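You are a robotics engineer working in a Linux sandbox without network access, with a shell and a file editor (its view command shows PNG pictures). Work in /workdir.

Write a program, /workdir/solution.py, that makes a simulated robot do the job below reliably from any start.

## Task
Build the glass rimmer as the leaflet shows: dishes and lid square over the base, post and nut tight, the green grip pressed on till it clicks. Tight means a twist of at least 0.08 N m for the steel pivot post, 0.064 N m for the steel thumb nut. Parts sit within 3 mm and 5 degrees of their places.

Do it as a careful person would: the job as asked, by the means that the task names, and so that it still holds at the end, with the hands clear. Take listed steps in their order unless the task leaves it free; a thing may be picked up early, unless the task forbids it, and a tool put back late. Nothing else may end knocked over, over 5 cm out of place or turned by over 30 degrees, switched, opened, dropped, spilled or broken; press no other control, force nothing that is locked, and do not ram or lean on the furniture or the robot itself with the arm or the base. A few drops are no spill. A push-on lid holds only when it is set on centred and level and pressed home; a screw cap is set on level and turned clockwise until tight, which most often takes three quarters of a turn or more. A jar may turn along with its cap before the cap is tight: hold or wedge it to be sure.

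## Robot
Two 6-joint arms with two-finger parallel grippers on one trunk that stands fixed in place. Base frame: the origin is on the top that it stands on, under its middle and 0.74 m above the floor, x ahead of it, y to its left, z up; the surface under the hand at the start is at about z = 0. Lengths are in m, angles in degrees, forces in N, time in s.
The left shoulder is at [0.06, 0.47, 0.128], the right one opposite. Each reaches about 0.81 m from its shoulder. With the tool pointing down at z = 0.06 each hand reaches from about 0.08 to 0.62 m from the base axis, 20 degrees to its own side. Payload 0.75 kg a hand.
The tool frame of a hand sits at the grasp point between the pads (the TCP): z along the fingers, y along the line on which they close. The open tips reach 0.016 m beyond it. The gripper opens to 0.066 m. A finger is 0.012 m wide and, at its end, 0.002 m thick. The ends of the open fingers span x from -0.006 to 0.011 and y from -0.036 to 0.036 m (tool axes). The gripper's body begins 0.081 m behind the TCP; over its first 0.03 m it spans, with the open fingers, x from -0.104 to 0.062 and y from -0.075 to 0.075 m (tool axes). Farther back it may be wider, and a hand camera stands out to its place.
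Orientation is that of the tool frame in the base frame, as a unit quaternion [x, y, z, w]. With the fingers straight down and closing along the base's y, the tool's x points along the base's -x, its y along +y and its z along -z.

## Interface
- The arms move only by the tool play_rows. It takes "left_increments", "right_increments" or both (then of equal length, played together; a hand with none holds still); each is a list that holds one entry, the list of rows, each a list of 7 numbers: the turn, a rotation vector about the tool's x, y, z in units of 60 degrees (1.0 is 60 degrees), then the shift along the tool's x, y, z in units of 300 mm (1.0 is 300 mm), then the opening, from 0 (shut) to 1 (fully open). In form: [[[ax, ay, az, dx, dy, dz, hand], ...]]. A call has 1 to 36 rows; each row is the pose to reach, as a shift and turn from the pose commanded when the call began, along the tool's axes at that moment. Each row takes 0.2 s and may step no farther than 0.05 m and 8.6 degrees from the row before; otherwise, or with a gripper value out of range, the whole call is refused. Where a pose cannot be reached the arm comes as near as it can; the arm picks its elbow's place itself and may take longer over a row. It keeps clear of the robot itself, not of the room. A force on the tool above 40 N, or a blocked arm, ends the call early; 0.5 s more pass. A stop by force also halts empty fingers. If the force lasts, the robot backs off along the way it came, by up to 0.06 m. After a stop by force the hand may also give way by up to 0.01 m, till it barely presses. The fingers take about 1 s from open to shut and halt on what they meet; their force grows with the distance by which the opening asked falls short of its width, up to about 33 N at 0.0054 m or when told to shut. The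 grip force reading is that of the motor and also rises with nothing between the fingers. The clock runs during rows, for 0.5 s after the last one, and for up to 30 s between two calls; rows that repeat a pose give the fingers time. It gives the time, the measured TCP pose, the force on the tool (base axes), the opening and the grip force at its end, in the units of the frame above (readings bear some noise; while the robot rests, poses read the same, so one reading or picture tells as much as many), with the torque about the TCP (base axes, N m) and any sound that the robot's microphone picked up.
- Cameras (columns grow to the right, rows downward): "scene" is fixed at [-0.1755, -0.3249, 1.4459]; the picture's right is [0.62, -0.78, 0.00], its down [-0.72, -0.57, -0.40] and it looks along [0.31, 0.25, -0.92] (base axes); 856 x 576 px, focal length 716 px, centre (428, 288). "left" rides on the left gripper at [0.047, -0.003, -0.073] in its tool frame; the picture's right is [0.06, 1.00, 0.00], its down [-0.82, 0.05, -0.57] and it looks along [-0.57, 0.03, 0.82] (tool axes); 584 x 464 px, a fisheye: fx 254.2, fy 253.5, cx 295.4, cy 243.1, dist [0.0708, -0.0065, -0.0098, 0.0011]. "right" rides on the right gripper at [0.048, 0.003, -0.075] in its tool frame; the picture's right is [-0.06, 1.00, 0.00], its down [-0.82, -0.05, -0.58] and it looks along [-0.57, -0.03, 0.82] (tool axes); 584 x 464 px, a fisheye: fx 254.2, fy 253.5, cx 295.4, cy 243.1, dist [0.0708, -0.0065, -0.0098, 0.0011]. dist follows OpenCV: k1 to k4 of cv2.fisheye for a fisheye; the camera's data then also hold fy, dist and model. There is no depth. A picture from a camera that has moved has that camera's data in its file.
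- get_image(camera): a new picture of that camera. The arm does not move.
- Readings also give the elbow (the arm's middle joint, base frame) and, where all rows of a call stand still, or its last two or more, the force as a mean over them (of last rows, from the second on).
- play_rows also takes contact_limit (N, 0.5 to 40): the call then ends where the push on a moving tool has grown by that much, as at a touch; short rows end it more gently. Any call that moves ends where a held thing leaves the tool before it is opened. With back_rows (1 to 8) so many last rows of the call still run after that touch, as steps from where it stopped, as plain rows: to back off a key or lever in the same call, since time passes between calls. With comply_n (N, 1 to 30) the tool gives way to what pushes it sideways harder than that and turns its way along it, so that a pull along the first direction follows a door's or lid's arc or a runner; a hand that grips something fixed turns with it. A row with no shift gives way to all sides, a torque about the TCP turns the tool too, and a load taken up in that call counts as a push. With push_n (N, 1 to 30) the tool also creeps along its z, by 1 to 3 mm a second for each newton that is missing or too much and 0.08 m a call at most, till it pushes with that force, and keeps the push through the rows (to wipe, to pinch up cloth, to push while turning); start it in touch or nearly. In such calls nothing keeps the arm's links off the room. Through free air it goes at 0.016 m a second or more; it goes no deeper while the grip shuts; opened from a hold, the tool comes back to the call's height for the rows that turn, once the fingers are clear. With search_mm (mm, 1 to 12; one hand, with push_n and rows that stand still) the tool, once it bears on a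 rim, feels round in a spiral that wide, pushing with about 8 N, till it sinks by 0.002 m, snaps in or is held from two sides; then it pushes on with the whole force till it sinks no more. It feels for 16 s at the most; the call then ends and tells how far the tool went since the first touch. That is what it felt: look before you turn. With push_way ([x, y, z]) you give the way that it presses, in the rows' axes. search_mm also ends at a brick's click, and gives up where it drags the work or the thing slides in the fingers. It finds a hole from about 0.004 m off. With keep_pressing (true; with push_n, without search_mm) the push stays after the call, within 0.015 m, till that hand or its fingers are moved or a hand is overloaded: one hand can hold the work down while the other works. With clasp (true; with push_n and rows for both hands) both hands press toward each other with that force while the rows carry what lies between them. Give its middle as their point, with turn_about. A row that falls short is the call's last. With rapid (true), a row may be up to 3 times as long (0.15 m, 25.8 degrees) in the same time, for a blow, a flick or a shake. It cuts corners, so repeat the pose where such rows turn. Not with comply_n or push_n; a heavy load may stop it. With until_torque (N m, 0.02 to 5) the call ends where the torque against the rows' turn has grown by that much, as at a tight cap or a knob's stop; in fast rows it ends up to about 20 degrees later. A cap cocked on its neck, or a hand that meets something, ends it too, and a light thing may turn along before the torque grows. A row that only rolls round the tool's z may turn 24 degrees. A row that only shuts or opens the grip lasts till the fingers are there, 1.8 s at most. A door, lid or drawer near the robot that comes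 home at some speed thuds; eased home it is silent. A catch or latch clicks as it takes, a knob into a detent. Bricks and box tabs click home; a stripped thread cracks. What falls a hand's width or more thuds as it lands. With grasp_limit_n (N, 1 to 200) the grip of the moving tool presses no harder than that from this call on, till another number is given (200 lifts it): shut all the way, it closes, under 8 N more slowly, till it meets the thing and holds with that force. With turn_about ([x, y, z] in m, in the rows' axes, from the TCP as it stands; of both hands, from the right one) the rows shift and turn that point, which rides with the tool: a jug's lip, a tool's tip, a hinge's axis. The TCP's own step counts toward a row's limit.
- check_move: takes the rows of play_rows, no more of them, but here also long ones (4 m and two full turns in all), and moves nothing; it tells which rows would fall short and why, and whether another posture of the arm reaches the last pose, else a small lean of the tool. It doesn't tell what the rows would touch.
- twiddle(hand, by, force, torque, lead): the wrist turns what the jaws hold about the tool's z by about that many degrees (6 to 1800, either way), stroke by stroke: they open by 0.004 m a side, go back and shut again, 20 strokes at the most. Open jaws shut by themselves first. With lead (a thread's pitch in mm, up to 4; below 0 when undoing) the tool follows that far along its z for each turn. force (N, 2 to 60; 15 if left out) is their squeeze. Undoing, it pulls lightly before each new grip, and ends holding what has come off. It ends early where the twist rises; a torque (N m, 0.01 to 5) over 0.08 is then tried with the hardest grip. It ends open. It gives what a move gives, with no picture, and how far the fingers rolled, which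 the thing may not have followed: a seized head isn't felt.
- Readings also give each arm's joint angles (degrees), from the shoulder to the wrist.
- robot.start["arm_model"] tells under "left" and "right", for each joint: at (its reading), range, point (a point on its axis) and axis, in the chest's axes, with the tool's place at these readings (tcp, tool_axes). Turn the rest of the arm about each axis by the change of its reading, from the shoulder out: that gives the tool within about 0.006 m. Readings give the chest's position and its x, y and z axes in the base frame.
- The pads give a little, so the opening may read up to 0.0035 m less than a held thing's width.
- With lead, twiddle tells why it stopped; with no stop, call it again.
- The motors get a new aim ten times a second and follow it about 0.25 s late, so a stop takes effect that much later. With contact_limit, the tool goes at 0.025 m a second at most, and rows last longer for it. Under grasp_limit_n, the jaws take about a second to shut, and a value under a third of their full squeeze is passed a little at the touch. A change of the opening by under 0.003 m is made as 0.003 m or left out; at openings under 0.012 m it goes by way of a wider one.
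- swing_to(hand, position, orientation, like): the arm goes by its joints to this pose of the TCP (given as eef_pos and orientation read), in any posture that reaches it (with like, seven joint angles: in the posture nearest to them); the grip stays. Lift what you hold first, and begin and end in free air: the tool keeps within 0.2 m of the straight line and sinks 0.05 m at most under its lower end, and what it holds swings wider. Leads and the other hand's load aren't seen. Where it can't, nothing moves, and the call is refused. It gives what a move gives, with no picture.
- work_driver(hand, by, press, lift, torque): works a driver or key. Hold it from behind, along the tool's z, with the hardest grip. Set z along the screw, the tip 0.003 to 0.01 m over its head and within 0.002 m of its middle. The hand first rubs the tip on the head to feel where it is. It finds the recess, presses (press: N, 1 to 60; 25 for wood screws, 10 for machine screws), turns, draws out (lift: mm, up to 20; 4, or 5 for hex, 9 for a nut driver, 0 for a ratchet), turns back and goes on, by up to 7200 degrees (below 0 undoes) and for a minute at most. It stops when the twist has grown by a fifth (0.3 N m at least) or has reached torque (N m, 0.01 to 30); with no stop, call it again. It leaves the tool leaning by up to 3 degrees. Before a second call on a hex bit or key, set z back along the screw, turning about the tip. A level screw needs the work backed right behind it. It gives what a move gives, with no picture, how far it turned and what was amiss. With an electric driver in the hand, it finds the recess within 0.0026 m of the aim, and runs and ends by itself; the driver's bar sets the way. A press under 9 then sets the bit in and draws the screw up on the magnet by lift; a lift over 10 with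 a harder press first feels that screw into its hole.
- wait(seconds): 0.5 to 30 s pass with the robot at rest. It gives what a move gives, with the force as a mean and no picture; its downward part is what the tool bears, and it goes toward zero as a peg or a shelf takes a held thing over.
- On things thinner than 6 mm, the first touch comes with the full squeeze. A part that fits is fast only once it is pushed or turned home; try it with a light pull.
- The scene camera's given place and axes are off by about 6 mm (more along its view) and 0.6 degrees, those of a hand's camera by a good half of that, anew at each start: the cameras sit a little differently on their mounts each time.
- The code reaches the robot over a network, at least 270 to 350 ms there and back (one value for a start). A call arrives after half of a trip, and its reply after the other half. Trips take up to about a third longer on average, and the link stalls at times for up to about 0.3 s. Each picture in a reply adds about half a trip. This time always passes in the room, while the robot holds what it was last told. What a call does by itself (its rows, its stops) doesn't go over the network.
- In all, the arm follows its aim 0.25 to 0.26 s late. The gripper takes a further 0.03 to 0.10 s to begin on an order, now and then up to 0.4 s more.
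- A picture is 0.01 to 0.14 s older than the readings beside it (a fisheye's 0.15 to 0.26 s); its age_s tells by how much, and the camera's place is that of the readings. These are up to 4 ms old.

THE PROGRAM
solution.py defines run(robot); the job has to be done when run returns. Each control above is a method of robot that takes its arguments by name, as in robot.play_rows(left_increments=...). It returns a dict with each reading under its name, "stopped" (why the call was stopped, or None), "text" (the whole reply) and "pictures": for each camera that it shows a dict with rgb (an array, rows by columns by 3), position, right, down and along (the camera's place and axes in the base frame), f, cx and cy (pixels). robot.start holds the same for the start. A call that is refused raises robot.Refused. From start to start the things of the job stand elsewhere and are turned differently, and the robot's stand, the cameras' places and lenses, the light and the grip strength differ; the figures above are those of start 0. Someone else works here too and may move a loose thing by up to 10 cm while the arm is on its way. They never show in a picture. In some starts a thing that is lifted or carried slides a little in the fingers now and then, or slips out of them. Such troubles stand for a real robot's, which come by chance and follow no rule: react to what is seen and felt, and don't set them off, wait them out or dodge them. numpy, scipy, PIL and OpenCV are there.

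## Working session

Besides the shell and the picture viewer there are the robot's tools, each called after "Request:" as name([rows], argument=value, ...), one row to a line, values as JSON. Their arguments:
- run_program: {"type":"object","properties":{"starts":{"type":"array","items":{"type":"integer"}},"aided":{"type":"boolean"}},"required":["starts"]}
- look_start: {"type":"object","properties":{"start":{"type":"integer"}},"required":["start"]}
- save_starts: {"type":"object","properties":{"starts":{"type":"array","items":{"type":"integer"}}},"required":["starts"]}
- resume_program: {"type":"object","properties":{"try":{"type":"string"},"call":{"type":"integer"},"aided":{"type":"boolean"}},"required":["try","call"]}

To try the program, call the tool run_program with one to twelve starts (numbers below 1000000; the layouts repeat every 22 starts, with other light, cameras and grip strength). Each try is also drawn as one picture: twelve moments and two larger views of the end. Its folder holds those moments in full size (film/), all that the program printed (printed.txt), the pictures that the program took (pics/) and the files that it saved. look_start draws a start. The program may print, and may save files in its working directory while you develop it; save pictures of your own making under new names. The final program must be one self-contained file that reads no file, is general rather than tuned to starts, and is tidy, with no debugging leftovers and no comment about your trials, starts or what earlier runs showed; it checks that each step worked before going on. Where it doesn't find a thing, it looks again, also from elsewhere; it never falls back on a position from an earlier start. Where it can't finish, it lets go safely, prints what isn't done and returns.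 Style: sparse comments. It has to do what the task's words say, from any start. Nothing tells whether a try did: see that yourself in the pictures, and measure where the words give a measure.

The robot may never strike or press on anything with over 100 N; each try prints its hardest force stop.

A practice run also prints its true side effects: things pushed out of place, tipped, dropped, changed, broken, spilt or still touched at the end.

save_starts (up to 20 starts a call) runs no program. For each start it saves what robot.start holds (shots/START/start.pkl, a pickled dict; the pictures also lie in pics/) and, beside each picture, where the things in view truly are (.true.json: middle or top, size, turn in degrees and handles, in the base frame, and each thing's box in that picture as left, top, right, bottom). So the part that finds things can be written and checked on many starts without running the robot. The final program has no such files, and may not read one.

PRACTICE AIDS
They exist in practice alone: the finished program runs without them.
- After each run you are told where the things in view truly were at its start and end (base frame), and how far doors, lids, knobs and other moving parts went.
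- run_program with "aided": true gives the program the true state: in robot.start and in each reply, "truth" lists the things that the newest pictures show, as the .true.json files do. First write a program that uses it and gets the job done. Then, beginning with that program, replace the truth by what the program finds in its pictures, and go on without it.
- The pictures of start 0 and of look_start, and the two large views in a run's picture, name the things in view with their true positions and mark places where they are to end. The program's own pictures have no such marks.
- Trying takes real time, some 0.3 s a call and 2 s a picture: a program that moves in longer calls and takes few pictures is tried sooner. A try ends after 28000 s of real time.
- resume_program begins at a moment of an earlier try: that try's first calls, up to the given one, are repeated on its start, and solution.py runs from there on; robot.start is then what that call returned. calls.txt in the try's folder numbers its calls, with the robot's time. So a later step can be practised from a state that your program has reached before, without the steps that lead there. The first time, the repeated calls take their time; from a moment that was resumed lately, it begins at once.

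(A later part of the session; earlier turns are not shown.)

```bash
cd /workdir; cat > src/a_core.py <<'E'
"""Builds the glass rimmer with two soft arms, guided by their hand cameras."""
import numpy as np
import cv2
from scipy import ndimage
from scipy.spatial.transform import Rotation

EX, EY, EZ = np.eye(3)
DEG = np.pi / 180


class Trouble(Exception):
    pass


# ---------------------------------------------------------------- geometry

def rot(vec):
    return cv2.Rodrigues(np.asarray(vec, float))[0]


def rotvec(R):
    return Rotation.from_matrix(R).as_rotvec()


def frame(R=None, p=(0, 0, 0)):
    T = np.eye(4)
    if R is not None:
        T[:3, :3] = R
    T[:3, 3] = p
    return T


def inv(T):
    return frame(T[:3, :3].T, -T[:3, :3].T @ T[:3, 3])


def apply(T, points):
    return np.asarray(points, float) @ T[:3, :3].T + T[:3, 3]


def shifted(T, d):
    return frame(T[:3, :3], T[:3, 3] + d)


def turned(T, vec, about):
    R = rot(vec)
    return frame(R @ T[:3, :3], about + R @ (T[:3, 3] - about))


def norm(v):
    return float(np.linalg.norm(v))


def unit(v):
    return np.asarray(v, float) / max(norm(v), 1e-12)


def wrap(a):
    return (a + np.pi) % (2 * np.pi) - np.pi


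def heading(a):
    return np.array([np.cos(a), np.sin(a), 0.0])


def yaw_of(T):
    return float(np.arctan2(T[1, 0] - T[0, 1], T[0, 0] + T[1, 1]))


def tilt_of(T):
    return float(np.arccos(np.clip(T[2, 2], -1, 1)))


def swing(a, b):
    """The shortest turn that takes direction a to direction b."""
    c = np.cross(a, b)
    return unit(c) * np.arctan2(norm(c), np.dot(a, b))


def upright(p, yaw=0.0):
    return frame(rot(EZ * yaw), p)


def down(p, yaw=0.0, pitch=0.0):
    """Tool pose with the fingers down; the camera looks, and pitch leans them, towards yaw."""
    return frame(rot(EZ * yaw) @ rot(EY * (np.pi - pitch)), p)


def gap(A, B):
    return np.r_[B[:3, 3] - A[:3, 3], rotvec(B[:3, :3] @ A[:3, :3].T)]


def between(A, B, t):
    d = gap(A, B) * t
    return frame(rot(d[3:]) @ A[:3, :3], A[:3, 3] + d[:3])


class Chain:
    """Kinematics of one arm."""

    JOINTS = [0, 1, 3, 4, 5, 6]

    def __init__(self, start, side):
        model = start["arm_model"][side]
        chest = frame(np.array(start["chest axes"]).T, start["chest position"])
        pick = lambda key: np.array(model[key], float)[self.JOINTS]
        self.zero = pick("at") * DEG
        self.limits = pick("range") * DEG
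        self.points = apply(chest, pick("point"))
        self.axes = np.array([unit(chest[:3, :3] @ a) for a in pick("axis")])
        self.tool = chest @ frame(Rotation.from_matrix(np.array(model["tool_axes"]).T).as_matrix(), model["tcp"])

    def forward(self, q):
        R, t = np.eye(3), np.zeros(3)
        axes, points = np.empty((6, 3)), np.empty((6, 3))
        for i in range(6):
            axes[i], points[i] = R @ self.axes[i], R @ self.points[i] + t
            R = R @ rot(self.axes[i] * (q[i] - self.zero[i]))
            t = points[i] - R @ self.points[i]
        T = frame(R, t) @ self.tool
        return T, np.vstack([np.cross(axes, T[:3, 3] - points).T, axes.T])

    def inverse(self, T, q):
        q = np.array(q, float)
        for _ in range(40):
            now, J = self.forward(q)
            e = gap(now, T)
            if np.abs(e).max() < 2e-6:
                return q
            step = np.linalg.solve(J.T @ J + 1e-6 * np.eye(6), J.T @ e)
            q += step * min(1.0, 0.5 / np.abs(step).max())
        return None
E
cat > tmp/exp.py <<'E'

import pickle,time
np.set_printoptions(precision=2,suppress=True,linewidth=170)
class Arm:
    BAND=np.array([.38,.6,.6,.6,.3,.36])*DEG
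    def __init__(s,robot,side):
        s.robot,s.side=robot,side; s.chain=Chain(robot.start,side); s.read(robot.start)
        s.C=s.T.copy(); s.c=s.q.copy(); s.b=np.zeros(6); s.g=1.
    def read(s,r):
        s.r=r;h=s.side
        s.T=frame(Rotation.from_quat(r[h+'_orientation']).as_matrix(),r[h+'_eef_pos'])
        s.q=s.chain.inverse(s.T,np.array(r[h+'_joint angles'])[Chain.JOINTS]*DEG)
    def play(s,cs):
        for i in range(0,len(cs),36):
            rows=[];Ci=inv(s.C)
            for c in cs[i:i+36]:
                T=s.chain.forward(c)[0];D=Ci@T
                rows.append([float(x) for x in(*(rotvec(D[:3,:3])/DEG/60),*(D[:3,3]/.3),s.g)])
            r=s.robot.play_rows(**{s.side+'_increments':[rows]});s.C=T;s.c=c;s.read(r)
            if r['stopped'] or len(r['text'].split('\n'))>21: print('!!',r['stopped'],r['text'].split('\n')[18:])
    def seed(s,T):
        d=T[:3,3]-s.chain.points[0];a=np.arctan2(d[1],d[0])*s.chain.axes[0][2]
        q=np.array([a,.2,1.5,0,1.5,0.]);q=s.chain.inverse(T,q)
        if q is None: return None
        q=wrap(q)
        if (q<s.chain.limits[:,0]+.03).any() or (q>s.chain.limits[:,1]-.03).any() or q[4]<.3: return None
        return q
    def go(s,T,hold=1):
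        q=s.seed(T)
        if q is None: print('unreachable',T[:3,3]); return False
        d=gap(s.T,T);n=int(max(norm(d[:3])/.03,norm(q-s.q)/(7*DEG)))+1
        sg=np.sign(q-s.q)*(np.abs(q-s.q)>.03*DEG)
        cs=[s.q+(q-s.q)*k/n+s.b+s.BAND*sg for k in range(1,n+1)]
        s.play(cs+[cs[-1]]*hold)
        off=s.c-s.q
        s.b=np.where(sg!=0,off-s.BAND*sg,np.clip(s.b,off-s.BAND,off+s.BAND))
        return True
    def wait(s,t): s.read(s.robot.wait(seconds=t))
def run(robot):
    LOG=[];rng=np.random.default_rng(0)
    T={x['name']:x for x in robot.start['truth']}
    A={h:Arm(robot,h) for h in('left','right')}
    def pic(a,tag):
        r=robot.get_image(camera=a.side); LOG.append(dict(tag=tag,side=a.side,pic=dict(r['pictures'][a.side]),q=a.q,c=a.c,T=a.T,g=a.r[a.side+'_grip_width']))
    def mid(n):
        x=T[n];return np.array(x['centre'])-heading(x['yaw']*DEG)*(x['size'][0]/2-.06)
    A['right'].go(down([.3,-.35,.2]));A['left'].go(down([.3,.33,.2]))
    for h,sg in(('left',1),('right',-1)):
        a=A[h];P=down([.22,0,.13],-sg*1.2);a.go(P);q0=a.q.copy();b0=a.b.copy()
        for amp in(1.5,-1.5,1.5,-1.5):
            c=q0+amp*DEG;a.play([(a.c+c)/2,c,c]);o=(a.c-a.q)/DEG;a.wait(1);print(h,'band',amp,o,(a.c-a.q)/DEG)
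        for k in range(2):
            c=q0+(k*.3)*DEG;cs=[]
            for i,m in enumerate(np.linspace(1.6,.5,14)): cs+=[c+a.BAND*m*(-1)**i]*2
            a.play(cs+[c]);o=(a.c-a.q)/DEG;a.wait(3);print(h,'dither',o,(a.c-a.q)/DEG)
        a.b=a.c-a.q
        for k in range(3):
            Q=shifted(P,rng.uniform(-.004,.004,3))
            for i in range(4):
                a.go(Q);e=gap(Q,a.T);print(h,'fine',k,i,e[:3]*1000,e[3:]/DEG)
        m=mid('black rimmer base')
        for k in range(14):
            yaw=-sg*1.1+np.array([0,1,2,2.5,1.5,.5,-.5,-1.5,-2.5,-2,-1,0,0,0])[k]
            z=rng.uniform(.06,.12)
            p=m*[1,1,0]+heading(yaw)*rng.uniform(.02,.045)+EZ*z+rng.uniform(-.015,.015,3)*[1,1,0]
            if a.go(down(p,yaw,0 if k<12 else .3*(k-11)),2): pic(a,'black rimmer base')
        a.go(down([.3,.33*sg,.2]))
        for n in (['red spice dish','pink sugar dish'] if sg>0 else ['white salt dish','black rimmer lid']):
            m=mid(n);d=m-a.chain.points[0];y0=np.arctan2(d[1],d[0])
            a.go(down(m*[1,1,0]+EZ*.19+heading(y0)*.04,y0))
            for yaw in (0,-.8,.8) if sg>0 else (0,.8,1.6):
                if a.go(down(m*[1,1,0]+heading(y0+yaw)*.03+EZ*(.09 if sg>0 else .1),y0+yaw),2): pic(a,n)
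            a.go(down(m*[1,1,0]+EZ*.19+heading(y0)*.04,y0))
        a.go(down([.3,.33*sg,.2]))
        a.go(down([.36,.08*sg,.06],-sg*1.0))
        for g in(1,.7,.4,.2,0,1):
            a.g=g;a.play([a.c]*6);pic(a,'fingers')
        a.go(down([.3,.33*sg,.2]))
    pickle.dump((dict(robot.start),LOG),open('log.pkl','wb'))
E
cat src/a_core.py tmp/exp.py > solution.py
```

```text
(no output)
```

Request:
run_program(starts=[1,23,5], aided=true)

```text
start 1: the program crashed; ended at 109 s after 60 calls; force stops 0; side effects: none; picture: runs/006_start1/film.png
truly, at the start (base frame, m): black rimmer base middle [0.237, 0.028, 0.013], turned 51.0 degrees; yellow sponge ring middle [0.48, -0.46, 0.018], turned 131.0 degrees; white salt dish middle [0.215, -0.302, 0.02], turned -116.0 degrees; brass spacer middle [0.294, 0.234, 0.015], turned -99.0 degrees; pink sugar dish middle [0.421, 0.382, 0.02], turned -89.0 degrees; brass spacer middle [0.335, 0.247, 0.015], turned -176.0 degrees; red spice dish middle [0.225, 0.451, 0.02], turned 106.0 degrees; brass spacer middle [0.193, 0.207, 0.015], turned -9.0 degrees; black rimmer lid middle [0.472, -0.251, 0.022], turned -91.0 degrees; steel pivot post middle [0.299, -0.435, 0.062], turned -180.0 degrees; steel thumb nut middle [0.299, 0.185, 0.018], turned -99.0 degrees; green lid grip middle [0.224, -0.436, 0.019], turned -180.0 degrees; right rimmer board middle [0.338, -0.34, 0.011], turned -90.0 degrees; red t-shirt middle [0.429, -0.732, 0.042], its own corners (two of the hem, then the upper outer ends) [[0.306, -0.734, 0.004], [0.444, -0.712, 0.001], [0.337, -0.858, 0.002], [0.356, -0.67, 0.001]], the middle of its top edge [0.558, -0.762, 0.004], 13% lying open; left rimmer board middle [0.344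, 0.325, 0.005], turned -89.0 degrees; yellow glass cloth middle [0.124, -0.73, 0.028], its own corners [[0.156, -0.822, 0.008], [0.029, -0.761, 0.011], [0.025, -0.785, 0.007], [0.213, -0.728, 0.007]], 29% lying open
truly, at the end (base frame, m): black rimmer base middle [0.237, 0.028, 0.013], turned 51.0 degrees; yellow sponge ring middle [0.48, -0.46, 0.018], turned 131.0 degrees; white salt dish middle [0.215, -0.302, 0.02], turned -116.0 degrees; brass spacer middle [0.294, 0.234, 0.015], turned -99.0 degrees; pink sugar dish middle [0.421, 0.382, 0.02], turned -89.0 degrees; brass spacer middle [0.335, 0.247, 0.015], turned -176.0 degrees; red spice dish middle [0.225, 0.451, 0.02], turned 106.0 degrees; brass spacer middle [0.193, 0.207, 0.015], turned -9.0 degrees; black rimmer lid middle [0.472, -0.251, 0.022], turned -91.0 degrees; steel pivot post middle [0.299, -0.435, 0.062], turned -180.0 degrees; steel thumb nut middle [0.299, 0.185, 0.018], turned -99.0 degrees; green lid grip middle [0.224, -0.436, 0.019], turned -180.0 degrees; left rimmer board middle [0.344, 0.325, 0.005], turned -89.0 degrees; right rimmer board middle [0.338, -0.34, 0.011], turned -90.0 degrees; rimmer leaflet middle [0.616, 0.383, 0.133], turned -90.0 degrees; red t-shirt middle [0.429, -0.732, 0.042], its own corners (two of the hem, then the upper outer ends) [[0.306, -0.734, 0.004], [0.444, -0.712, 0.001], [0.337, -0.858, 0.002], [0.356, -0.67, 0.001]], the middle of its top edge [0.558, -0.762, 0.004], 13% lying open
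None ['right_elbow: [0.03, -0.485, 0.4319]', "left joints allow a turn about the tool's z of: [40.0, -300.0]", 'chest position: [-0.0, -0.0002, 0.128]', 'chest axes: [[1.0, 0.0, 0.0], [0.0, 1.0, 0.0], [0.0, 0.0, 1.0]]']
!! None ['right_elbow: [0.03, -0.485, 0.4319]', "left joints allow a turn about the tool's z of: [70.0, -280.0]", 'chest position: [-0.0, -0.0002, 0.128]', 'chest axes: [[1.0, 0.0, 0.0], [0.0, 1.0, 0.0], [0.0, 0.0, 1.0]]']
!! None ['right_elbow: [0.03, -0.485, 0.4319]', "left joints allow a turn about the tool's z of: [130.0, -220.0]", 'chest position: [-0.0, -0.0002, 0.128]', 'chest axes: [[1.0, 0.0, 0.0], [0.0, 1.0, 0.0], [0.0, 0.0, 1.0]]']
!! None ['right_elbow: [0.03, -0.485, 0.4319]', "left joints allow a turn about the tool's z of: [180.0, -160.0]", 'chest position: [-0.0, -0.0002, 0.128]', 'chest axes: [[1.0, 0.0, 0.0], [0.0, 1.0, 0.0], [0.0, 0.0, 1.0]]']
!! None ['right_elbow: [0.0301, -0.486, 0.432]', "left joints allow a turn about the tool's z of: [180.0, -160.0]", 'chest position: [-0.0, -0.0002, 0.128]', 'chest axes: [[1.0, 0.0, 0.0], [0.0, 1.0, 0.0], [0.0, 0.0, 1.0]]']
!! None ['right_elbow: [0.0301, -0.486, 0.432]', "left joints allow a turn about the tool's z of: [190.0, -160.0]", 'chest position: [-0.0, -0.0002, 0.128]', 'chest axes: [[1.0, 0.0, 0.0], [0.0, 1.0, 0.0], [0.0, 0.0, 1.0]]']
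!! None ['right_elbow: [0.0301, -0.486, 0.432]', "left joints allow a turn about the tool's z of: [170.0, -170.0]", 'chest position: [-0.0, -0.0002, 0.128]', 'chest axes: [[1.0, 0.0, 0.0], [0.0, 1.0, 0.0], [0.0, 0.0, 1.0]]']
Traceback (most recent call last):
  File "solution.py", line 204, in run
    if a.go(down(m*[1,1,0]+heading(y0+yaw)*.03+EZ*(.09 if sg>0 else .1),y0+yaw),2): pic(a,n)
       ~~~~^^^^^^^^^^^^^^^^^^^^^^^^^^^^^^^^^^^^^^^^^^^^^^^^^^^^^^^^^^^^^^^^^^^^^^^
  File "solution.py", line 166, in go
    s.play(cs+[cs[-1]]*hold)
    ~~~~~~^^^^^^^^^^^^^^^^^^
  File "solution.py", line 151, in play
    r=s.robot.play_rows(**{s.side+'_increments':[rows]});s.C=T;s.c=c;s.read(r)
Refused: row 1 steps farther than a row can; nothing moved

start 23: the program crashed; ended at 108 s after 60 calls; force stops 0; side effects: none; picture: runs/006_start23/film.png
truly, at the start (base frame, m): black rimmer base middle [0.237, 0.028, 0.013], turned 51.0 degrees; yellow sponge ring middle [0.48, -0.46, 0.018], turned 131.0 degrees; white salt dish middle [0.215, -0.302, 0.02], turned -116.0 degrees; brass spacer middle [0.294, 0.234, 0.015], turned -99.0 degrees; pink sugar dish middle [0.421, 0.382, 0.02], turned -89.0 degrees; brass spacer middle [0.335, 0.247, 0.015], turned -176.0 degrees; red spice dish middle [0.225, 0.451, 0.02], turned 106.0 degrees; brass spacer middle [0.193, 0.207, 0.015], turned -9.0 degrees; black rimmer lid middle [0.472, -0.251, 0.022], turned -91.0 degrees; steel pivot post middle [0.299, -0.435, 0.062], turned -180.0 degrees; steel thumb nut middle [0.299, 0.185, 0.018], turned -99.0 degrees; green lid grip middle [0.224, -0.436, 0.019], turned -180.0 degrees; left rimmer board middle [0.344, 0.325, 0.005], turned -89.0 degrees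; right rimmer board middle [0.338, -0.34, 0.011], turned -90.0 degrees; red t-shirt middle [0.429, -0.732, 0.042], its own corners (two of the hem, then the upper outer ends) [[0.306, -0.734, 0.004], [0.444, -0.712, 0.001], [0.337, -0.858, 0.002], [0.356, -0.67, 0.001]], the middle of its top edge [0.558, -0.762, 0.004], 13% lying open; rimmer leaflet middle [0.616, 0.383, 0.133], turned -90.0 degrees
truly, at the end (base frame, m): black rimmer base middle [0.237, 0.028, 0.013], turned 51.0 degrees; yellow sponge ring middle [0.48, -0.46, 0.018], turned 131.0 degrees; white salt dish middle [0.215, -0.302, 0.02], turned -116.0 degrees; brass spacer middle [0.294, 0.234, 0.015], turned -99.0 degrees; pink sugar dish middle [0.421, 0.382, 0.02], turned -89.0 degrees; brass spacer middle [0.335, 0.247, 0.015], turned -176.0 degrees; red spice dish middle [0.225, 0.451, 0.02], turned 106.0 degrees; brass spacer middle [0.193, 0.207, 0.015], turned -9.0 degrees; black rimmer lid middle [0.472, -0.251, 0.022], turned -91.0 degrees; steel pivot post middle [0.299, -0.435, 0.062], turned -180.0 degrees; steel thumb nut middle [0.299, 0.185, 0.018], turned -99.0 degrees; green lid grip middle [0.224, -0.436, 0.019], turned -180.0 degrees; left rimmer board middle [0.344, 0.325, 0.005], turned -89.0 degrees; right rimmer board middle [0.338, -0.34, 0.011], turned -90.0 degrees; rimmer leaflet middle [0.616, 0.383, 0.133], turned -90.0 degrees; red t-shirt middle [0.429, -0.732, 0.042], its own corners (two of the hem, then the upper outer ends) [[0.306, -0.734, 0.004], [0.444, -0.712, 0.001], [0.337, -0.858, 0.002], [0.356, -0.67, 0.001]], the middle of its top edge [0.558, -0.762, 0.004], 13% lying open
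'head pan, tilt: [5.3, 57.0]']
!! None ['right_elbow: [0.0309, -0.4852, 0.432]', "left joints allow a turn about the tool's z of: [70.0, -280.0]", 'chest position: [-0.0001, 0.0, 0.128]', 'chest axes: [[1.0, 0.0, 0.0], [0.0, 1.0, 0.0], [0.0, 0.0, 1.0]]', 'head pan, tilt: [5.3, 57.0]']
!! None ['right_elbow: [0.0309, -0.4852, 0.432]', "left joints allow a turn about the tool's z of: [130.0, -220.0]", 'chest position: [-0.0001, 0.0, 0.128]', 'chest axes: [[1.0, 0.0, 0.0], [0.0, 1.0, 0.0], [0.0, 0.0, 1.0]]', 'head pan, tilt: [5.3, 57.0]']
!! None ['right_elbow: [0.0309, -0.4852, 0.432]', "left joints allow a turn about the tool's z of: [180.0, -160.0]", 'chest position: [-0.0001, 0.0, 0.128]', 'chest axes: [[1.0, 0.0, 0.0], [0.0, 1.0, 0.0], [0.0, 0.0, 1.0]]', 'head pan, tilt: [5.3, 57.0]']
!! None ['right_elbow: [0.0309, -0.4852, 0.432]', "left joints allow a turn about the tool's z of: [180.0, -160.0]", 'chest position: [-0.0001, 0.0, 0.128]', 'chest axes: [[1.0, 0.0, 0.0], [0.0, 1.0, 0.0], [0.0, 0.0, 1.0]]', 'head pan, tilt: [5.3, 57.0]']
!! None ['right_elbow: [0.0309, -0.4852, 0.432]', "left joints allow a turn about the tool's z of: [190.0, -160.0]", 'chest position: [-0.0001, 0.0, 0.128]', 'chest axes: [[1.0, 0.0, 0.0], [0.0, 1.0, 0.0], [0.0, 0.0, 1.0]]', 'head pan, tilt: [5.3, 57.0]']
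!! None ['right_elbow: [0.0309, -0.4852, 0.432]', "left joints allow a turn about the tool's z of: [170.0, -170.0]", 'chest position: [-0.0001, 0.0, 0.128]', 'chest axes: [[1.0, 0.0, 0.0], [0.0, 1.0, 0.0], [0.0, 0.0, 1.0]]', 'head pan, tilt: [5.3, 57.0]']
Traceback (most recent call last):
  File "solution.py", line 204, in run
    if a.go(down(m*[1,1,0]+heading(y0+yaw)*.03+EZ*(.09 if sg>0 else .1),y0+yaw),2): pic(a,n)
       ~~~~^^^^^^^^^^^^^^^^^^^^^^^^^^^^^^^^^^^^^^^^^^^^^^^^^^^^^^^^^^^^^^^^^^^^^^^
  File "solution.py", line 166, in go
    s.play(cs+[cs[-1]]*hold)
    ~~~~~~^^^^^^^^^^^^^^^^^^
  File "solution.py", line 151, in play
    r=s.robot.play_rows(**{s.side+'_increments':[rows]});s.C=T;s.c=c;s.read(r)
Refused: row 1 steps farther than a row can; nothing moved

start 5: the program crashed; ended at 110 s after 60 calls; force stops 0; side effects: none; picture: runs/006_start5/film.png
truly, at the start (base frame, m): black rimmer base middle [0.207, 0.002, 0.013], turned 35.0 degrees; yellow sponge ring middle [0.494, -0.464, 0.018], turned 141.0 degrees; white salt dish middle [0.244, -0.259, 0.02], turned 143.0 degrees; brass spacer middle [0.368, 0.263, 0.015], turned -92.0 degrees; pink sugar dish middle [0.426, 0.385, 0.02], turned -90.0 degrees; brass spacer middle [0.265, 0.211, 0.015], turned -69.0 degrees; red spice dish middle [0.27, 0.385, 0.02], turned -90.0 degrees; brass spacer middle [0.187, 0.226, 0.012], turned 72.0 degrees; black rimmer lid middle [0.499, -0.22, 0.022], turned 109.0 degrees; steel pivot post middle [0.327, -0.423, 0.062], turned 174.0 degrees; steel thumb nut middle [0.425, 0.24, 0.018], turned -30.0 degrees; green lid grip middle [0.24, -0.441, 0.019], turned 92.0 degrees; left rimmer board middle [0.348, 0.328, 0.005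], turned -90.0 degrees; right rimmer board middle [0.377, -0.333, 0.011], turned -96.0 degrees; rimmer leaflet middle [0.616, 0.383, 0.133], turned -90.0 degrees
truly, at the end (base frame, m): black rimmer base middle [0.207, 0.002, 0.013], turned 35.0 degrees; yellow sponge ring middle [0.494, -0.464, 0.018], turned 141.0 degrees; white salt dish middle [0.244, -0.259, 0.02], turned 143.0 degrees; brass spacer middle [0.368, 0.263, 0.015], turned -92.0 degrees; pink sugar dish middle [0.426, 0.385, 0.02], turned -90.0 degrees; brass spacer middle [0.265, 0.211, 0.015], turned -69.0 degrees; red spice dish middle [0.291, 0.313, 0.02], turned -93.0 degrees; brass spacer middle [0.187, 0.226, 0.012], turned 72.0 degrees; black rimmer lid middle [0.499, -0.22, 0.022], turned 109.0 degrees; steel pivot post middle [0.327, -0.423, 0.062], turned 174.0 degrees; steel thumb nut middle [0.425, 0.24, 0.018], turned -30.0 degrees; green lid grip middle [0.24, -0.441, 0.019], turned 92.0 degrees; left rimmer board middle [0.348, 0.328, 0.005], turned -90.0 degrees; right rimmer board middle [0.377, -0.333, 0.011], turned -96.0 degrees; rimmer leaflet middle [0.616, 0.383, 0.133], turned -90.0 degrees; red t-shirt middle [0.429, -0.732, 0.042], its own corners (two of the hem, then the upper outer ends) [[0.306, -0.734, 0.004], [0.444, -0.712, 0.001], [0.337, -0.858, 0.002], [0.355, -0.67, 0.001]], the middle of its top edge [0.558, -0.762, 0.004], 13% lying open
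: [0.0291, -0.4849, 0.4321]', "left joints allow a turn about the tool's z of: [40.0, -300.0]", 'chest position: [-0.0001, 0.0, 0.1281]', 'chest axes: [[1.0, 0.0, 0.0], [0.0, 1.0, 0.0], [0.0, 0.0, 1.0]]']
!! None ['right_elbow: [0.0291, -0.4849, 0.4321]', "left joints allow a turn about the tool's z of: [70.0, -270.0]", 'chest position: [-0.0001, 0.0, 0.1281]', 'chest axes: [[1.0, 0.0, 0.0], [0.0, 1.0, 0.0], [0.0, 0.0, 1.0]]']
!! None ['right_elbow: [0.0291, -0.4849, 0.4321]', "left joints allow a turn about the tool's z of: [130.0, -210.0]", 'chest position: [-0.0001, 0.0, 0.1281]', 'chest axes: [[1.0, 0.0, 0.0], [0.0, 1.0, 0.0], [0.0, 0.0, 1.0]]']
!! None ['right_elbow: [0.0291, -0.4849, 0.4321]', "left joints allow a turn about the tool's z of: [180.0, -160.0]", 'chest position: [-0.0001, 0.0, 0.1281]', 'chest axes: [[1.0, 0.0, 0.0], [0.0, 1.0, 0.0], [0.0, 0.0, 1.0]]']
!! None ['right_elbow: [0.0291, -0.4849, 0.4321]', "left joints allow a turn about the tool's z of: [190.0, -160.0]", 'chest position: [-0.0001, 0.0, 0.1281]', 'chest axes: [[1.0, 0.0, 0.0], [0.0, 1.0, 0.0], [0.0, 0.0, 1.0]]']
!! None ['right_elbow: [0.0291, -0.4849, 0.4321]', "left joints allow a turn about the tool's z of: [200.0, -150.0]", 'chest position: [-0.0001, 0.0, 0.1281]', 'chest axes: [[1.0, 0.0, 0.0], [0.0, 1.0, 0.0], [0.0, 0.0, 1.0]]']
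!! None ['right_elbow: [0.0291, -0.4849, 0.4321]', "left joints allow a turn about the tool's z of: [170.0, -170.0]", 'chest position: [-0.0001, 0.0, 0.1281]', 'chest axes: [[1.0, 0.0, 0.0], [0.0, 1.0, 0.0], [0.0, 0.0, 1.0]]']
Traceback (most recent call last):
  File "solution.py", line 204, in run
    if a.go(down(m*[1,1,0]+heading(y0+yaw)*.03+EZ*(.09 if sg>0 else .1),y0+yaw),2): pic(a,n)
       ~~~~^^^^^^^^^^^^^^^^^^^^^^^^^^^^^^^^^^^^^^^^^^^^^^^^^^^^^^^^^^^^^^^^^^^^^^^
  File "solution.py", line 166, in go
    s.play(cs+[cs[-1]]*hold)
    ~~~~~~^^^^^^^^^^^^^^^^^^
  File "solution.py", line 151, in play
    r=s.robot.play_rows(**{s.side+'_increments':[rows]});s.C=T;s.c=c;s.read(r)
Refused: row 1 steps farther than a row can; nothing moved
```

```bash
cd /workdir; ls runs
```

```text
002_start1
004_start1
005_start1
006_start1
006_start23
006_start5
```

```bash
cd /workdir; for s in 1 23 5; do grep -E '^left' runs/006_start$s/printed.txt; done
```

```text
left band 1.5 [ 0.39 -0.2   0.73  0.33 -0.1   0.24] [ 0.34 -0.22  0.67  0.42 -0.1   0.19]
left band -1.5 [ 0.01 -1.49 -0.38  0.08 -0.05 -0.39] [ 0.01 -1.39 -0.4   0.05  0.02 -0.39]
left band 1.5 [ 0.06 -0.01  0.43  0.53  0.12 -0.11] [ 0.04 -0.1   0.51  0.55 -0.04 -0.12]
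left band -1.5 [-0.18 -1.58  0.3   0.17 -0.72 -0.31] [-0.17 -1.57  0.55  0.21 -0.72 -0.3 ]
left dither [-0.17 -0.83  0.24  0.63 -0.47 -0.38] [-0.15 -0.72  0.13  0.61 -0.31 -0.37]
left dither [-0.06 -0.79  0.28  0.42 -0.13  0.01] [-0.07 -0.76  0.24  0.42 -0.12  0.01]
left fine 0 0 [-1.8   0.24 -2.13] [0.32 0.47 0.2 ]
left fine 0 1 [ 4.3  -0.46  1.67] [-0.23 -0.95 -0.21]
left fine 0 2 [-4.4   0.34  2.07] [0.04 1.08 0.2 ]
left fine 0 3 [ 4.2  -0.06 -1.63] [ 0.11 -1.05 -0.21]
left fine 1 0 [-4.83 -1.71 -1.3 ] [-0.15  0.8   0.26]
left fine 1 1 [ 4.27  2.19 -0.2 ] [ 0.63 -0.71 -0.31]
left fine 1 2 [-3.03 -3.61  0.8 ] [-1.14  0.78  0.45]
left fine 1 3 [2.17 0.89 5.  ] [ 0.24 -0.86 -0.56]
left fine 2 0 [-1.45 -0.34 -2.25] [-0.31  0.77  0.36]
left fine 2 1 [1.95 0.56 2.05] [ 0.31 -0.77 -0.15]
left fine 2 2 [-2.55 -0.24 -4.45] [-0.34  0.93  0.1 ]
left fine 2 3 [2.95 1.16 3.35] [ 0.5 -0.9  0.2]
left band 1.5 [0.18 0.08 0.26 0.78 0.15 0.31] [ 0.16 -0.01  0.3   0.79  0.03  0.28]
left band -1.5 [-0.35 -1.08 -0.68  0.5  -0.03 -0.47] [-0.36 -1.08 -0.54  0.56 -0.09 -0.48]
left band 1.5 [-0.05  0.1   0.48  0.91 -0.08 -0.03] [-0.04  0.07  0.44  0.84 -0.1  -0.01]
left band -1.5 [-0.48 -1.27 -0.43  0.59 -0.18 -0.61] [-0.49 -1.24 -0.33  0.66 -0.22 -0.62]
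left dither [-0.11 -0.45 -0.18  0.87  0.26 -0.14] [-0.1  -0.41 -0.27  0.87  0.3  -0.14]
left dither [-0.13 -0.83  0.18  0.73  0.04 -0.28] [-0.11 -0.71  0.01  0.64  0.17 -0.25]
left fine 0 0 [-1.4   0.24 -0.53] [0.23 0.54 0.1 ]
left fine 0 1 [ 2.9   1.14 -0.03] [ 0.15 -0.8  -0.21]
left fine 0 2 [-3.8  -1.36  3.37] [-0.5   0.9  -0.15]
left fine 0 3 [ 5.    1.64 -2.33] [ 0.3  -1.18  0.1 ]
left fine 1 0 [-5.13  0.79 -1.6 ] [ 0.17  1.27 -0.06]
left fine 1 1 [ 4.97 -2.21  4.  ] [-0.56 -1.42 -0.15]
left fine 1 2 [-4.53  2.49 -3.9 ] [0.65 1.36 0.1 ]
left fine 1 3 [ 4.67 -2.61  4.9 ] [-0.68 -1.2  -0.06]
left fine 2 0 [-3.05  1.06 -3.65] [0.14 1.02 0.1 ]
left fine 2 1 [2.75 0.76 2.65] [ 0.34 -0.93  0.1 ]
left fine 2 2 [-3.55 -1.44 -2.45] [-0.31  0.77  0.1 ]
left fine 2 3 [4.05 1.26 1.35] [ 0.4  -0.83 -0.47]
left band 1.5 [0.19 0.14 0.27 0.85 0.15 0.14] [0.2  0.09 0.27 0.77 0.1  0.16]
left band -1.5 [-0.27 -1.72  0.28  0.45 -0.58 -0.37] [-0.23 -1.68  0.33  0.42 -0.52 -0.33]
left band 1.5 [ 0.21 -0.22  0.97  0.59  0.02  0.35] [ 0.18 -0.31  1.01  0.6  -0.1   0.33]
left band -1.5 [-0.18 -1.81  0.22  0.38 -0.53 -0.29] [-0.17 -1.78  0.24  0.44 -0.48 -0.18]
left dither [-0.04 -0.92 -0.08  0.77  0.12 -0.14] [-0.06 -0.92  0.02  0.77  0.02 -0.15]
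left dither [ 0.04 -0.82  0.32  0.85 -0.33 -0.12] [-0.01 -0.77  0.29  0.91 -0.27 -0.18]
left fine 0 0 [-2.6  -1.06 -3.23] [-0.09  0.48  0.2 ]
left fine 0 1 [3.   2.54 2.17] [ 0.28 -0.61 -0.47]
left fine 0 2 [-4.3  -4.46  3.87] [-1.01  0.55  0.2 ]
left fine 0 3 [ 3.6   5.44 -3.63] [ 1.07 -0.46  0.1 ]
left fine 1 0 [-6.23 -1.61 -1.9 ] [0.26 0.79 0.1 ]
left fine 1 1 [7.47 1.59 1.2 ] [-0.23 -0.95 -0.15]
left fine 1 2 [-6.03 -2.01  4.  ] [-0.44  0.58 -0.15]
left fine 1 3 [ 5.97  1.09 -0.6 ] [-0.04 -0.67 -0.06]
left fine 2 0 [-3.35 -0.94  0.45] [-0.02  0.99 -0.06]
left fine 2 1 [ 2.85  0.96 -3.85] [ 0.4  -0.83  0.26]
left fine 2 2 [-2.85 -1.04  1.85] [-0.05  0.73  0.36]
left fine 2 3 [ 1.95  0.26 -1.35] [-0.04 -0.67 -0.47]
```

```bash
cd /workdir
python3 - <<'E'
s=open('/workdir/tmp/exp.py').read()
a=s.index("    def play(s,cs):");b=s.index("    def seed")
s=s[:a]+'''    def play(s,cs):
        full=[];last=s.c
        for c in cs:
            d=gap(s.chain.forward(last)[0],s.chain.forward(c)[0]);n=int(max(norm(d[:3])/.045,norm(d[3:])/(8*DEG)))+1
            full+=[last+(c-last)*k/n for k in range(1,n+1)];last=c
        cs=full
        for i in range(0,len(cs),36):
            rows=[];Ci=inv(s.C)
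            for c in cs[i:i+36]:
                T=s.chain.forward(c)[0];D=Ci@T
                rows.append([float(x) for x in(*(rotvec(D[:3,:3])/DEG/60),*(D[:3,3]/.3),s.g)])
            r=s.robot.play_rows(**{s.side+'_increments':[rows]});s.C=T;s.c=c;s.read(r)
            if r['stopped']: print('!!',r['stopped'])
'''+s[b:]
a=s.index("        for amp in(1.5");b=s.index("        m=mid('black rimmer base')")
s=s[:a]+'''        c=a.c.copy()
        for sgn,n in((1,14),(-1,20),(1,20)):
            for i in range(n):
                c=c+sgn*DEG*np.array([.06,.12,.12,.07,.07,.07]);a.play([c]);FR.append((h,'stair',a.c,a.q,a.r[h+'_force'],a.r[h+'_wrist_torque']))
        for v in(.05,.1,.2,.4):
            for sgn in(-1,1):
                cs=[c+sgn*DEG*v*k*np.array([.5,1,1,.6,.6,.6]) for k in range(1,int(round(3.2/v))+1)][:72];c=cs[-1]
                a.play(cs);FR.append((h,f'ramp{v*sgn}',a.c,a.q,a.r[h+'_force'],a.r[h+'_wrist_torque']))
        a.b=np.zeros(6)
'''+s[b:]
s=s.replace("LOG=[];","LOG=[];FR=[];").replace("LOG),open","LOG,FR),open")
s=s.replace("        s.b=np.where(sg!=0,off-s.BAND*sg,np.clip(s.b,off-s.BAND,off+s.BAND))\n","").replace("+s.b+s.BAND*sg","+np.array([0,-.7,.1,.5,0,0])*DEG")
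s=s.replace("g=a.r[a.side+'_grip_width']))","g=a.r[a.side+'_grip_width'],truth=r['truth']))")
open('/workdir/tmp/exp.py','w').write(s)
E
cat src/a_core.py tmp/exp.py > solution.py
```

```text
(no output)
```

Request:
run_program(starts=[1,23,27,9], aided=true)

```text
start 1: the program ran to its end; ended at 448 s after 252 calls; force stops 0; side effects: none; picture: runs/007_start1/film.png
truly, at the start (base frame, m): black rimmer base middle [0.237, 0.028, 0.013], turned 51.0 degrees; yellow sponge ring middle [0.48, -0.46, 0.018], turned 131.0 degrees; white salt dish middle [0.215, -0.302, 0.02], turned -116.0 degrees; brass spacer middle [0.294, 0.234, 0.015], turned -99.0 degrees; pink sugar dish middle [0.421, 0.382, 0.02], turned -89.0 degrees; brass spacer middle [0.335, 0.247, 0.015], turned -176.0 degrees; red spice dish middle [0.225, 0.451, 0.02], turned 106.0 degrees; brass spacer middle [0.193, 0.207, 0.015], turned -9.0 degrees; black rimmer lid middle [0.472, -0.251, 0.022], turned -91.0 degrees; steel pivot post middle [0.299, -0.435, 0.062], turned -180.0 degrees; steel thumb nut middle [0.299, 0.185, 0.018], turned -99.0 degrees; green lid grip middle [0.224, -0.436, 0.019], turned -180.0 degrees; right rimmer board middle [0.338, -0.34, 0.011], turned -90.0 degrees; red t-shirt middle [0.429, -0.732, 0.042], its own corners (two of the hem, then the upper outer ends) [[0.306, -0.734, 0.004], [0.444, -0.712, 0.001], [0.337, -0.858, 0.002], [0.356, -0.67, 0.001]], the middle of its top edge [0.558, -0.762, 0.004], 13% lying open; left rimmer board middle [0.344, 0.325, 0.005], turned -89.0 degrees; yellow glass cloth middle [0.124, -0.73, 0.028], its own corners [[0.156, -0.822, 0.008], [0.029, -0.761, 0.011], [0.025, -0.785, 0.007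], [0.213, -0.728, 0.007]], 29% lying open
truly, at the end (base frame, m): black rimmer base middle [0.237, 0.028, 0.013], turned 51.0 degrees; yellow sponge ring middle [0.48, -0.46, 0.018], turned 131.0 degrees; white salt dish middle [0.215, -0.302, 0.02], turned -116.0 degrees; brass spacer middle [0.294, 0.234, 0.015], turned -99.0 degrees; pink sugar dish middle [0.421, 0.382, 0.02], turned -89.0 degrees; brass spacer middle [0.335, 0.247, 0.015], turned -176.0 degrees; red spice dish middle [0.225, 0.451, 0.02], turned 106.0 degrees; brass spacer middle [0.193, 0.207, 0.015], turned -9.0 degrees; black rimmer lid middle [0.472, -0.251, 0.022], turned -91.0 degrees; steel pivot post middle [0.299, -0.435, 0.062], turned -180.0 degrees; steel thumb nut middle [0.299, 0.185, 0.018], turned -99.0 degrees; green lid grip middle [0.224, -0.436, 0.019], turned -180.0 degrees; right rimmer board middle [0.338, -0.34, 0.011], turned -90.0 degrees; left rimmer board middle [0.344, 0.325, 0.005], turned -89.0 degrees; rimmer leaflet middle [0.616, 0.383, 0.133], turned -90.0 degrees; red t-shirt middle [0.429, -0.732, 0.042], its own corners (two of the hem, then the upper outer ends) [[0.306, -0.734, 0.004], [0.444, -0.712, 0.001], [0.337, -0.858, 0.002], [0.356, -0.67, 0.001]], the middle of its top edge [0.558, -0.762, 0.004], 13% lying open

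start 23: the program ran to its end; ended at 443 s after 252 calls; force stops 0; side effects: none; picture: runs/007_start23/film.png
truly, at the start (base frame, m): black rimmer base middle [0.237, 0.028, 0.013], turned 51.0 degrees; yellow sponge ring middle [0.48, -0.46, 0.018], turned 131.0 degrees; white salt dish middle [0.215, -0.302, 0.02], turned -116.0 degrees; brass spacer middle [0.294, 0.234, 0.015], turned -99.0 degrees; pink sugar dish middle [0.421, 0.382, 0.02], turned -89.0 degrees; brass spacer middle [0.335, 0.247, 0.015], turned -176.0 degrees; red spice dish middle [0.225, 0.451, 0.02], turned 106.0 degrees; brass spacer middle [0.193, 0.207, 0.015], turned -9.0 degrees; black rimmer lid middle [0.472, -0.251, 0.022], turned -91.0 degrees; steel pivot post middle [0.299, -0.435, 0.062], turned -180.0 degrees; steel thumb nut middle [0.299, 0.185, 0.018], turned -99.0 degrees; green lid grip middle [0.224, -0.436, 0.019], turned -180.0 degrees; left rimmer board middle [0.344, 0.325, 0.005], turned -89.0 degrees; right rimmer board middle [0.338, -0.34, 0.011], turned -90.0 degrees; red t-shirt middle [0.429, -0.732, 0.042], its own corners (two of the hem, then the upper outer ends) [[0.306, -0.734, 0.004], [0.444, -0.712, 0.001], [0.337, -0.858, 0.002], [0.356, -0.67, 0.001]], the middle of its top edge [0.558, -0.762, 0.004], 13% lying open; rimmer leaflet middle [0.616, 0.383, 0.133], turned -90.0 degrees
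truly, at the end (base frame, m): black rimmer base middle [0.237, 0.028, 0.013], turned 51.0 degrees; yellow sponge ring middle [0.48, -0.46, 0.018], turned 131.0 degrees; white salt dish middle [0.215, -0.302, 0.02], turned -116.0 degrees; brass spacer middle [0.294, 0.234, 0.015], turned -99.0 degrees; pink sugar dish middle [0.421, 0.382, 0.02], turned -89.0 degrees; brass spacer middle [0.335, 0.247, 0.015], turned -176.0 degrees; red spice dish middle [0.225, 0.451, 0.02], turned 106.0 degrees; brass spacer middle [0.193, 0.207, 0.015], turned -9.0 degrees; black rimmer lid middle [0.472, -0.251, 0.022], turned -91.0 degrees; steel pivot post middle [0.299, -0.435, 0.062], turned -180.0 degrees; steel thumb nut middle [0.299, 0.185, 0.018], turned -99.0 degrees; green lid grip middle [0.224, -0.436, 0.019], turned -180.0 degrees; right rimmer board middle [0.338, -0.34, 0.011], turned -90.0 degrees; left rimmer board middle [0.344, 0.325, 0.005], turned -89.0 degrees; rimmer leaflet middle [0.616, 0.383, 0.133], turned -90.0 degrees; red t-shirt middle [0.429, -0.732, 0.042], its own corners (two of the hem, then the upper outer ends) [[0.306, -0.734, 0.004], [0.444, -0.712, 0.001], [0.337, -0.858, 0.002], [0.356, -0.67, 0.001]], the middle of its top edge [0.558, -0.762, 0.004], 13% lying open

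start 27: the program ran to its end; ended at 440 s after 252 calls; force stops 0; side effects: none; picture: runs/007_start27/film.png
truly, at the start (base frame, m): black rimmer base middle [0.207, 0.002, 0.013], turned 35.0 degrees; yellow sponge ring middle [0.494, -0.464, 0.018], turned 141.0 degrees; white salt dish middle [0.244, -0.259, 0.02], turned 143.0 degrees; brass spacer middle [0.368, 0.263, 0.015], turned -92.0 degrees; pink sugar dish middle [0.426, 0.385, 0.02], turned -90.0 degrees; brass spacer middle [0.265, 0.211, 0.015], turned -69.0 degrees; red spice dish middle [0.27, 0.385, 0.02], turned -90.0 degrees; brass spacer middle [0.187, 0.226, 0.012], turned 72.0 degrees; black rimmer lid middle [0.499, -0.22, 0.022], turned 109.0 degrees; steel pivot post middle [0.327, -0.423, 0.062], turned 174.0 degrees; steel thumb nut middle [0.425, 0.24, 0.018], turned -30.0 degrees; green lid grip middle [0.24, -0.441, 0.019], turned 92.0 degrees; left rimmer board middle [0.348, 0.328, 0.005], turned -90.0 degrees; right rimmer board middle [0.377, -0.333, 0.011], turned -96.0 degrees; rimmer leaflet middle [0.616, 0.383, 0.133], turned -90.0 degrees
truly, at the end (base frame, m): black rimmer base middle [0.207, 0.002, 0.013], turned 35.0 degrees; yellow sponge ring middle [0.494, -0.464, 0.018], turned 141.0 degrees; white salt dish middle [0.244, -0.259, 0.02], turned 143.0 degrees; brass spacer middle [0.368, 0.263, 0.015], turned -92.0 degrees; pink sugar dish middle [0.426, 0.385, 0.02], turned -90.0 degrees; brass spacer middle [0.265, 0.211, 0.015], turned -69.0 degrees; red spice dish middle [0.27, 0.385, 0.02], turned -90.0 degrees; brass spacer middle [0.187, 0.226, 0.012], turned 72.0 degrees; black rimmer lid middle [0.499, -0.22,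 0.022], turned 109.0 degrees; steel pivot post middle [0.327, -0.423, 0.062], turned 174.0 degrees; steel thumb nut middle [0.425, 0.24, 0.018], turned -30.0 degrees; green lid grip middle [0.24, -0.441, 0.019], turned 92.0 degrees; left rimmer board middle [0.348, 0.328, 0.005], turned -90.0 degrees; right rimmer board middle [0.377, -0.333, 0.011], turned -96.0 degrees; rimmer leaflet middle [0.616, 0.383, 0.133], turned -90.0 degrees

start 9: the program ran to its end; ended at 432 s after 233 calls; force stops 0; side effects: none; picture: runs/007_start9/film.png
truly, at the start (base frame, m): black rimmer base middle [0.315, 0.041, 0.013], turned -100.0 degrees; yellow sponge ring middle [0.472, -0.456, 0.018], turned 0.0 degrees; white salt dish middle [0.203, -0.315, 0.02], turned 102.0 degrees; brass spacer middle [0.318, 0.286, 0.015], turned 113.0 degrees; pink sugar dish middle [0.426, 0.403, 0.02], turned -90.0 degrees; brass spacer middle [0.314, 0.21, 0.015], turned -103.0 degrees; red spice dish middle [0.27, 0.404, 0.02], turned -90.0 degrees; brass spacer middle [0.189, 0.191, 0.011], turned 170.0 degrees; black rimmer lid middle [0.515, -0.26, 0.021], turned -127.0 degrees; steel pivot post middle [0.306, -0.442, 0.062], turned 179.0 degrees; steel thumb nut middle [0.403, 0.26, 0.018], turned -152.0 degrees; green lid grip middle [0.384, -0.449, 0.019], turned -89.0 degrees; left rimmer board middle [0.348, 0.347, 0.005], turned -90.0 degrees; right rimmer board middle [0.347, -0.348, 0.011], turned -91.0 degrees; rimmer leaflet middle [0.616, 0.383, 0.133], turned -90.0 degrees
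truly, at the end (base frame, m): black rimmer base middle [0.315, 0.041, 0.013], turned -100.0 degrees; yellow sponge ring middle [0.472, -0.456, 0.018], turned 0.0 degrees; white salt dish middle [0.203, -0.315, 0.02], turned 102.0 degrees; brass spacer middle [0.318, 0.286, 0.015], turned 113.0 degrees; pink sugar dish middle [0.426, 0.403, 0.02], turned -90.0 degrees; brass spacer middle [0.314, 0.21, 0.015], turned -103.0 degrees; red spice dish middle [0.27, 0.404, 0.02], turned -90.0 degrees; brass spacer middle [0.189, 0.191, 0.011], turned 170.0 degrees; black rimmer lid middle [0.515, -0.26, 0.021], turned -127.0 degrees; steel pivot post middle [0.306, -0.442, 0.062], turned 179.0 degrees; steel thumb nut middle [0.403, 0.26, 0.018], turned -152.0 degrees; green lid grip middle [0.384, -0.449, 0.019], turned -89.0 degrees; left rimmer board middle [0.348, 0.347, 0.005], turned -90.0 degrees; right rimmer board middle [0.347, -0.348, 0.011], turned -91.0 degrees; rimmer leaflet middle [0.616, 0.383, 0.133], turned -90.0 degrees
unreachable [0.34 0.11 0.1 ]
unreachable [0.32 0.1  0.09]
unreachable [0.29 0.07 0.11]
unreachable [0.27 0.09 0.12]
unreachable [0.33 0.1  0.12]
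unreachable [0.35 0.09 0.09]
unreachable [0.36 0.03 0.09]
unreachable [0.36 0.07 0.08]
unreachable [0.33 0.09 0.07]
unreachable [ 0.56 -0.23  0.19]
unreachable [ 0.56 -0.23  0.19]
```

```bash
cd /workdir; ls runs
```

```text
002_start1
004_start1
005_start1
006_start1
006_start23
006_start5
007_start1
007_start23
007_start27
007_start9
```

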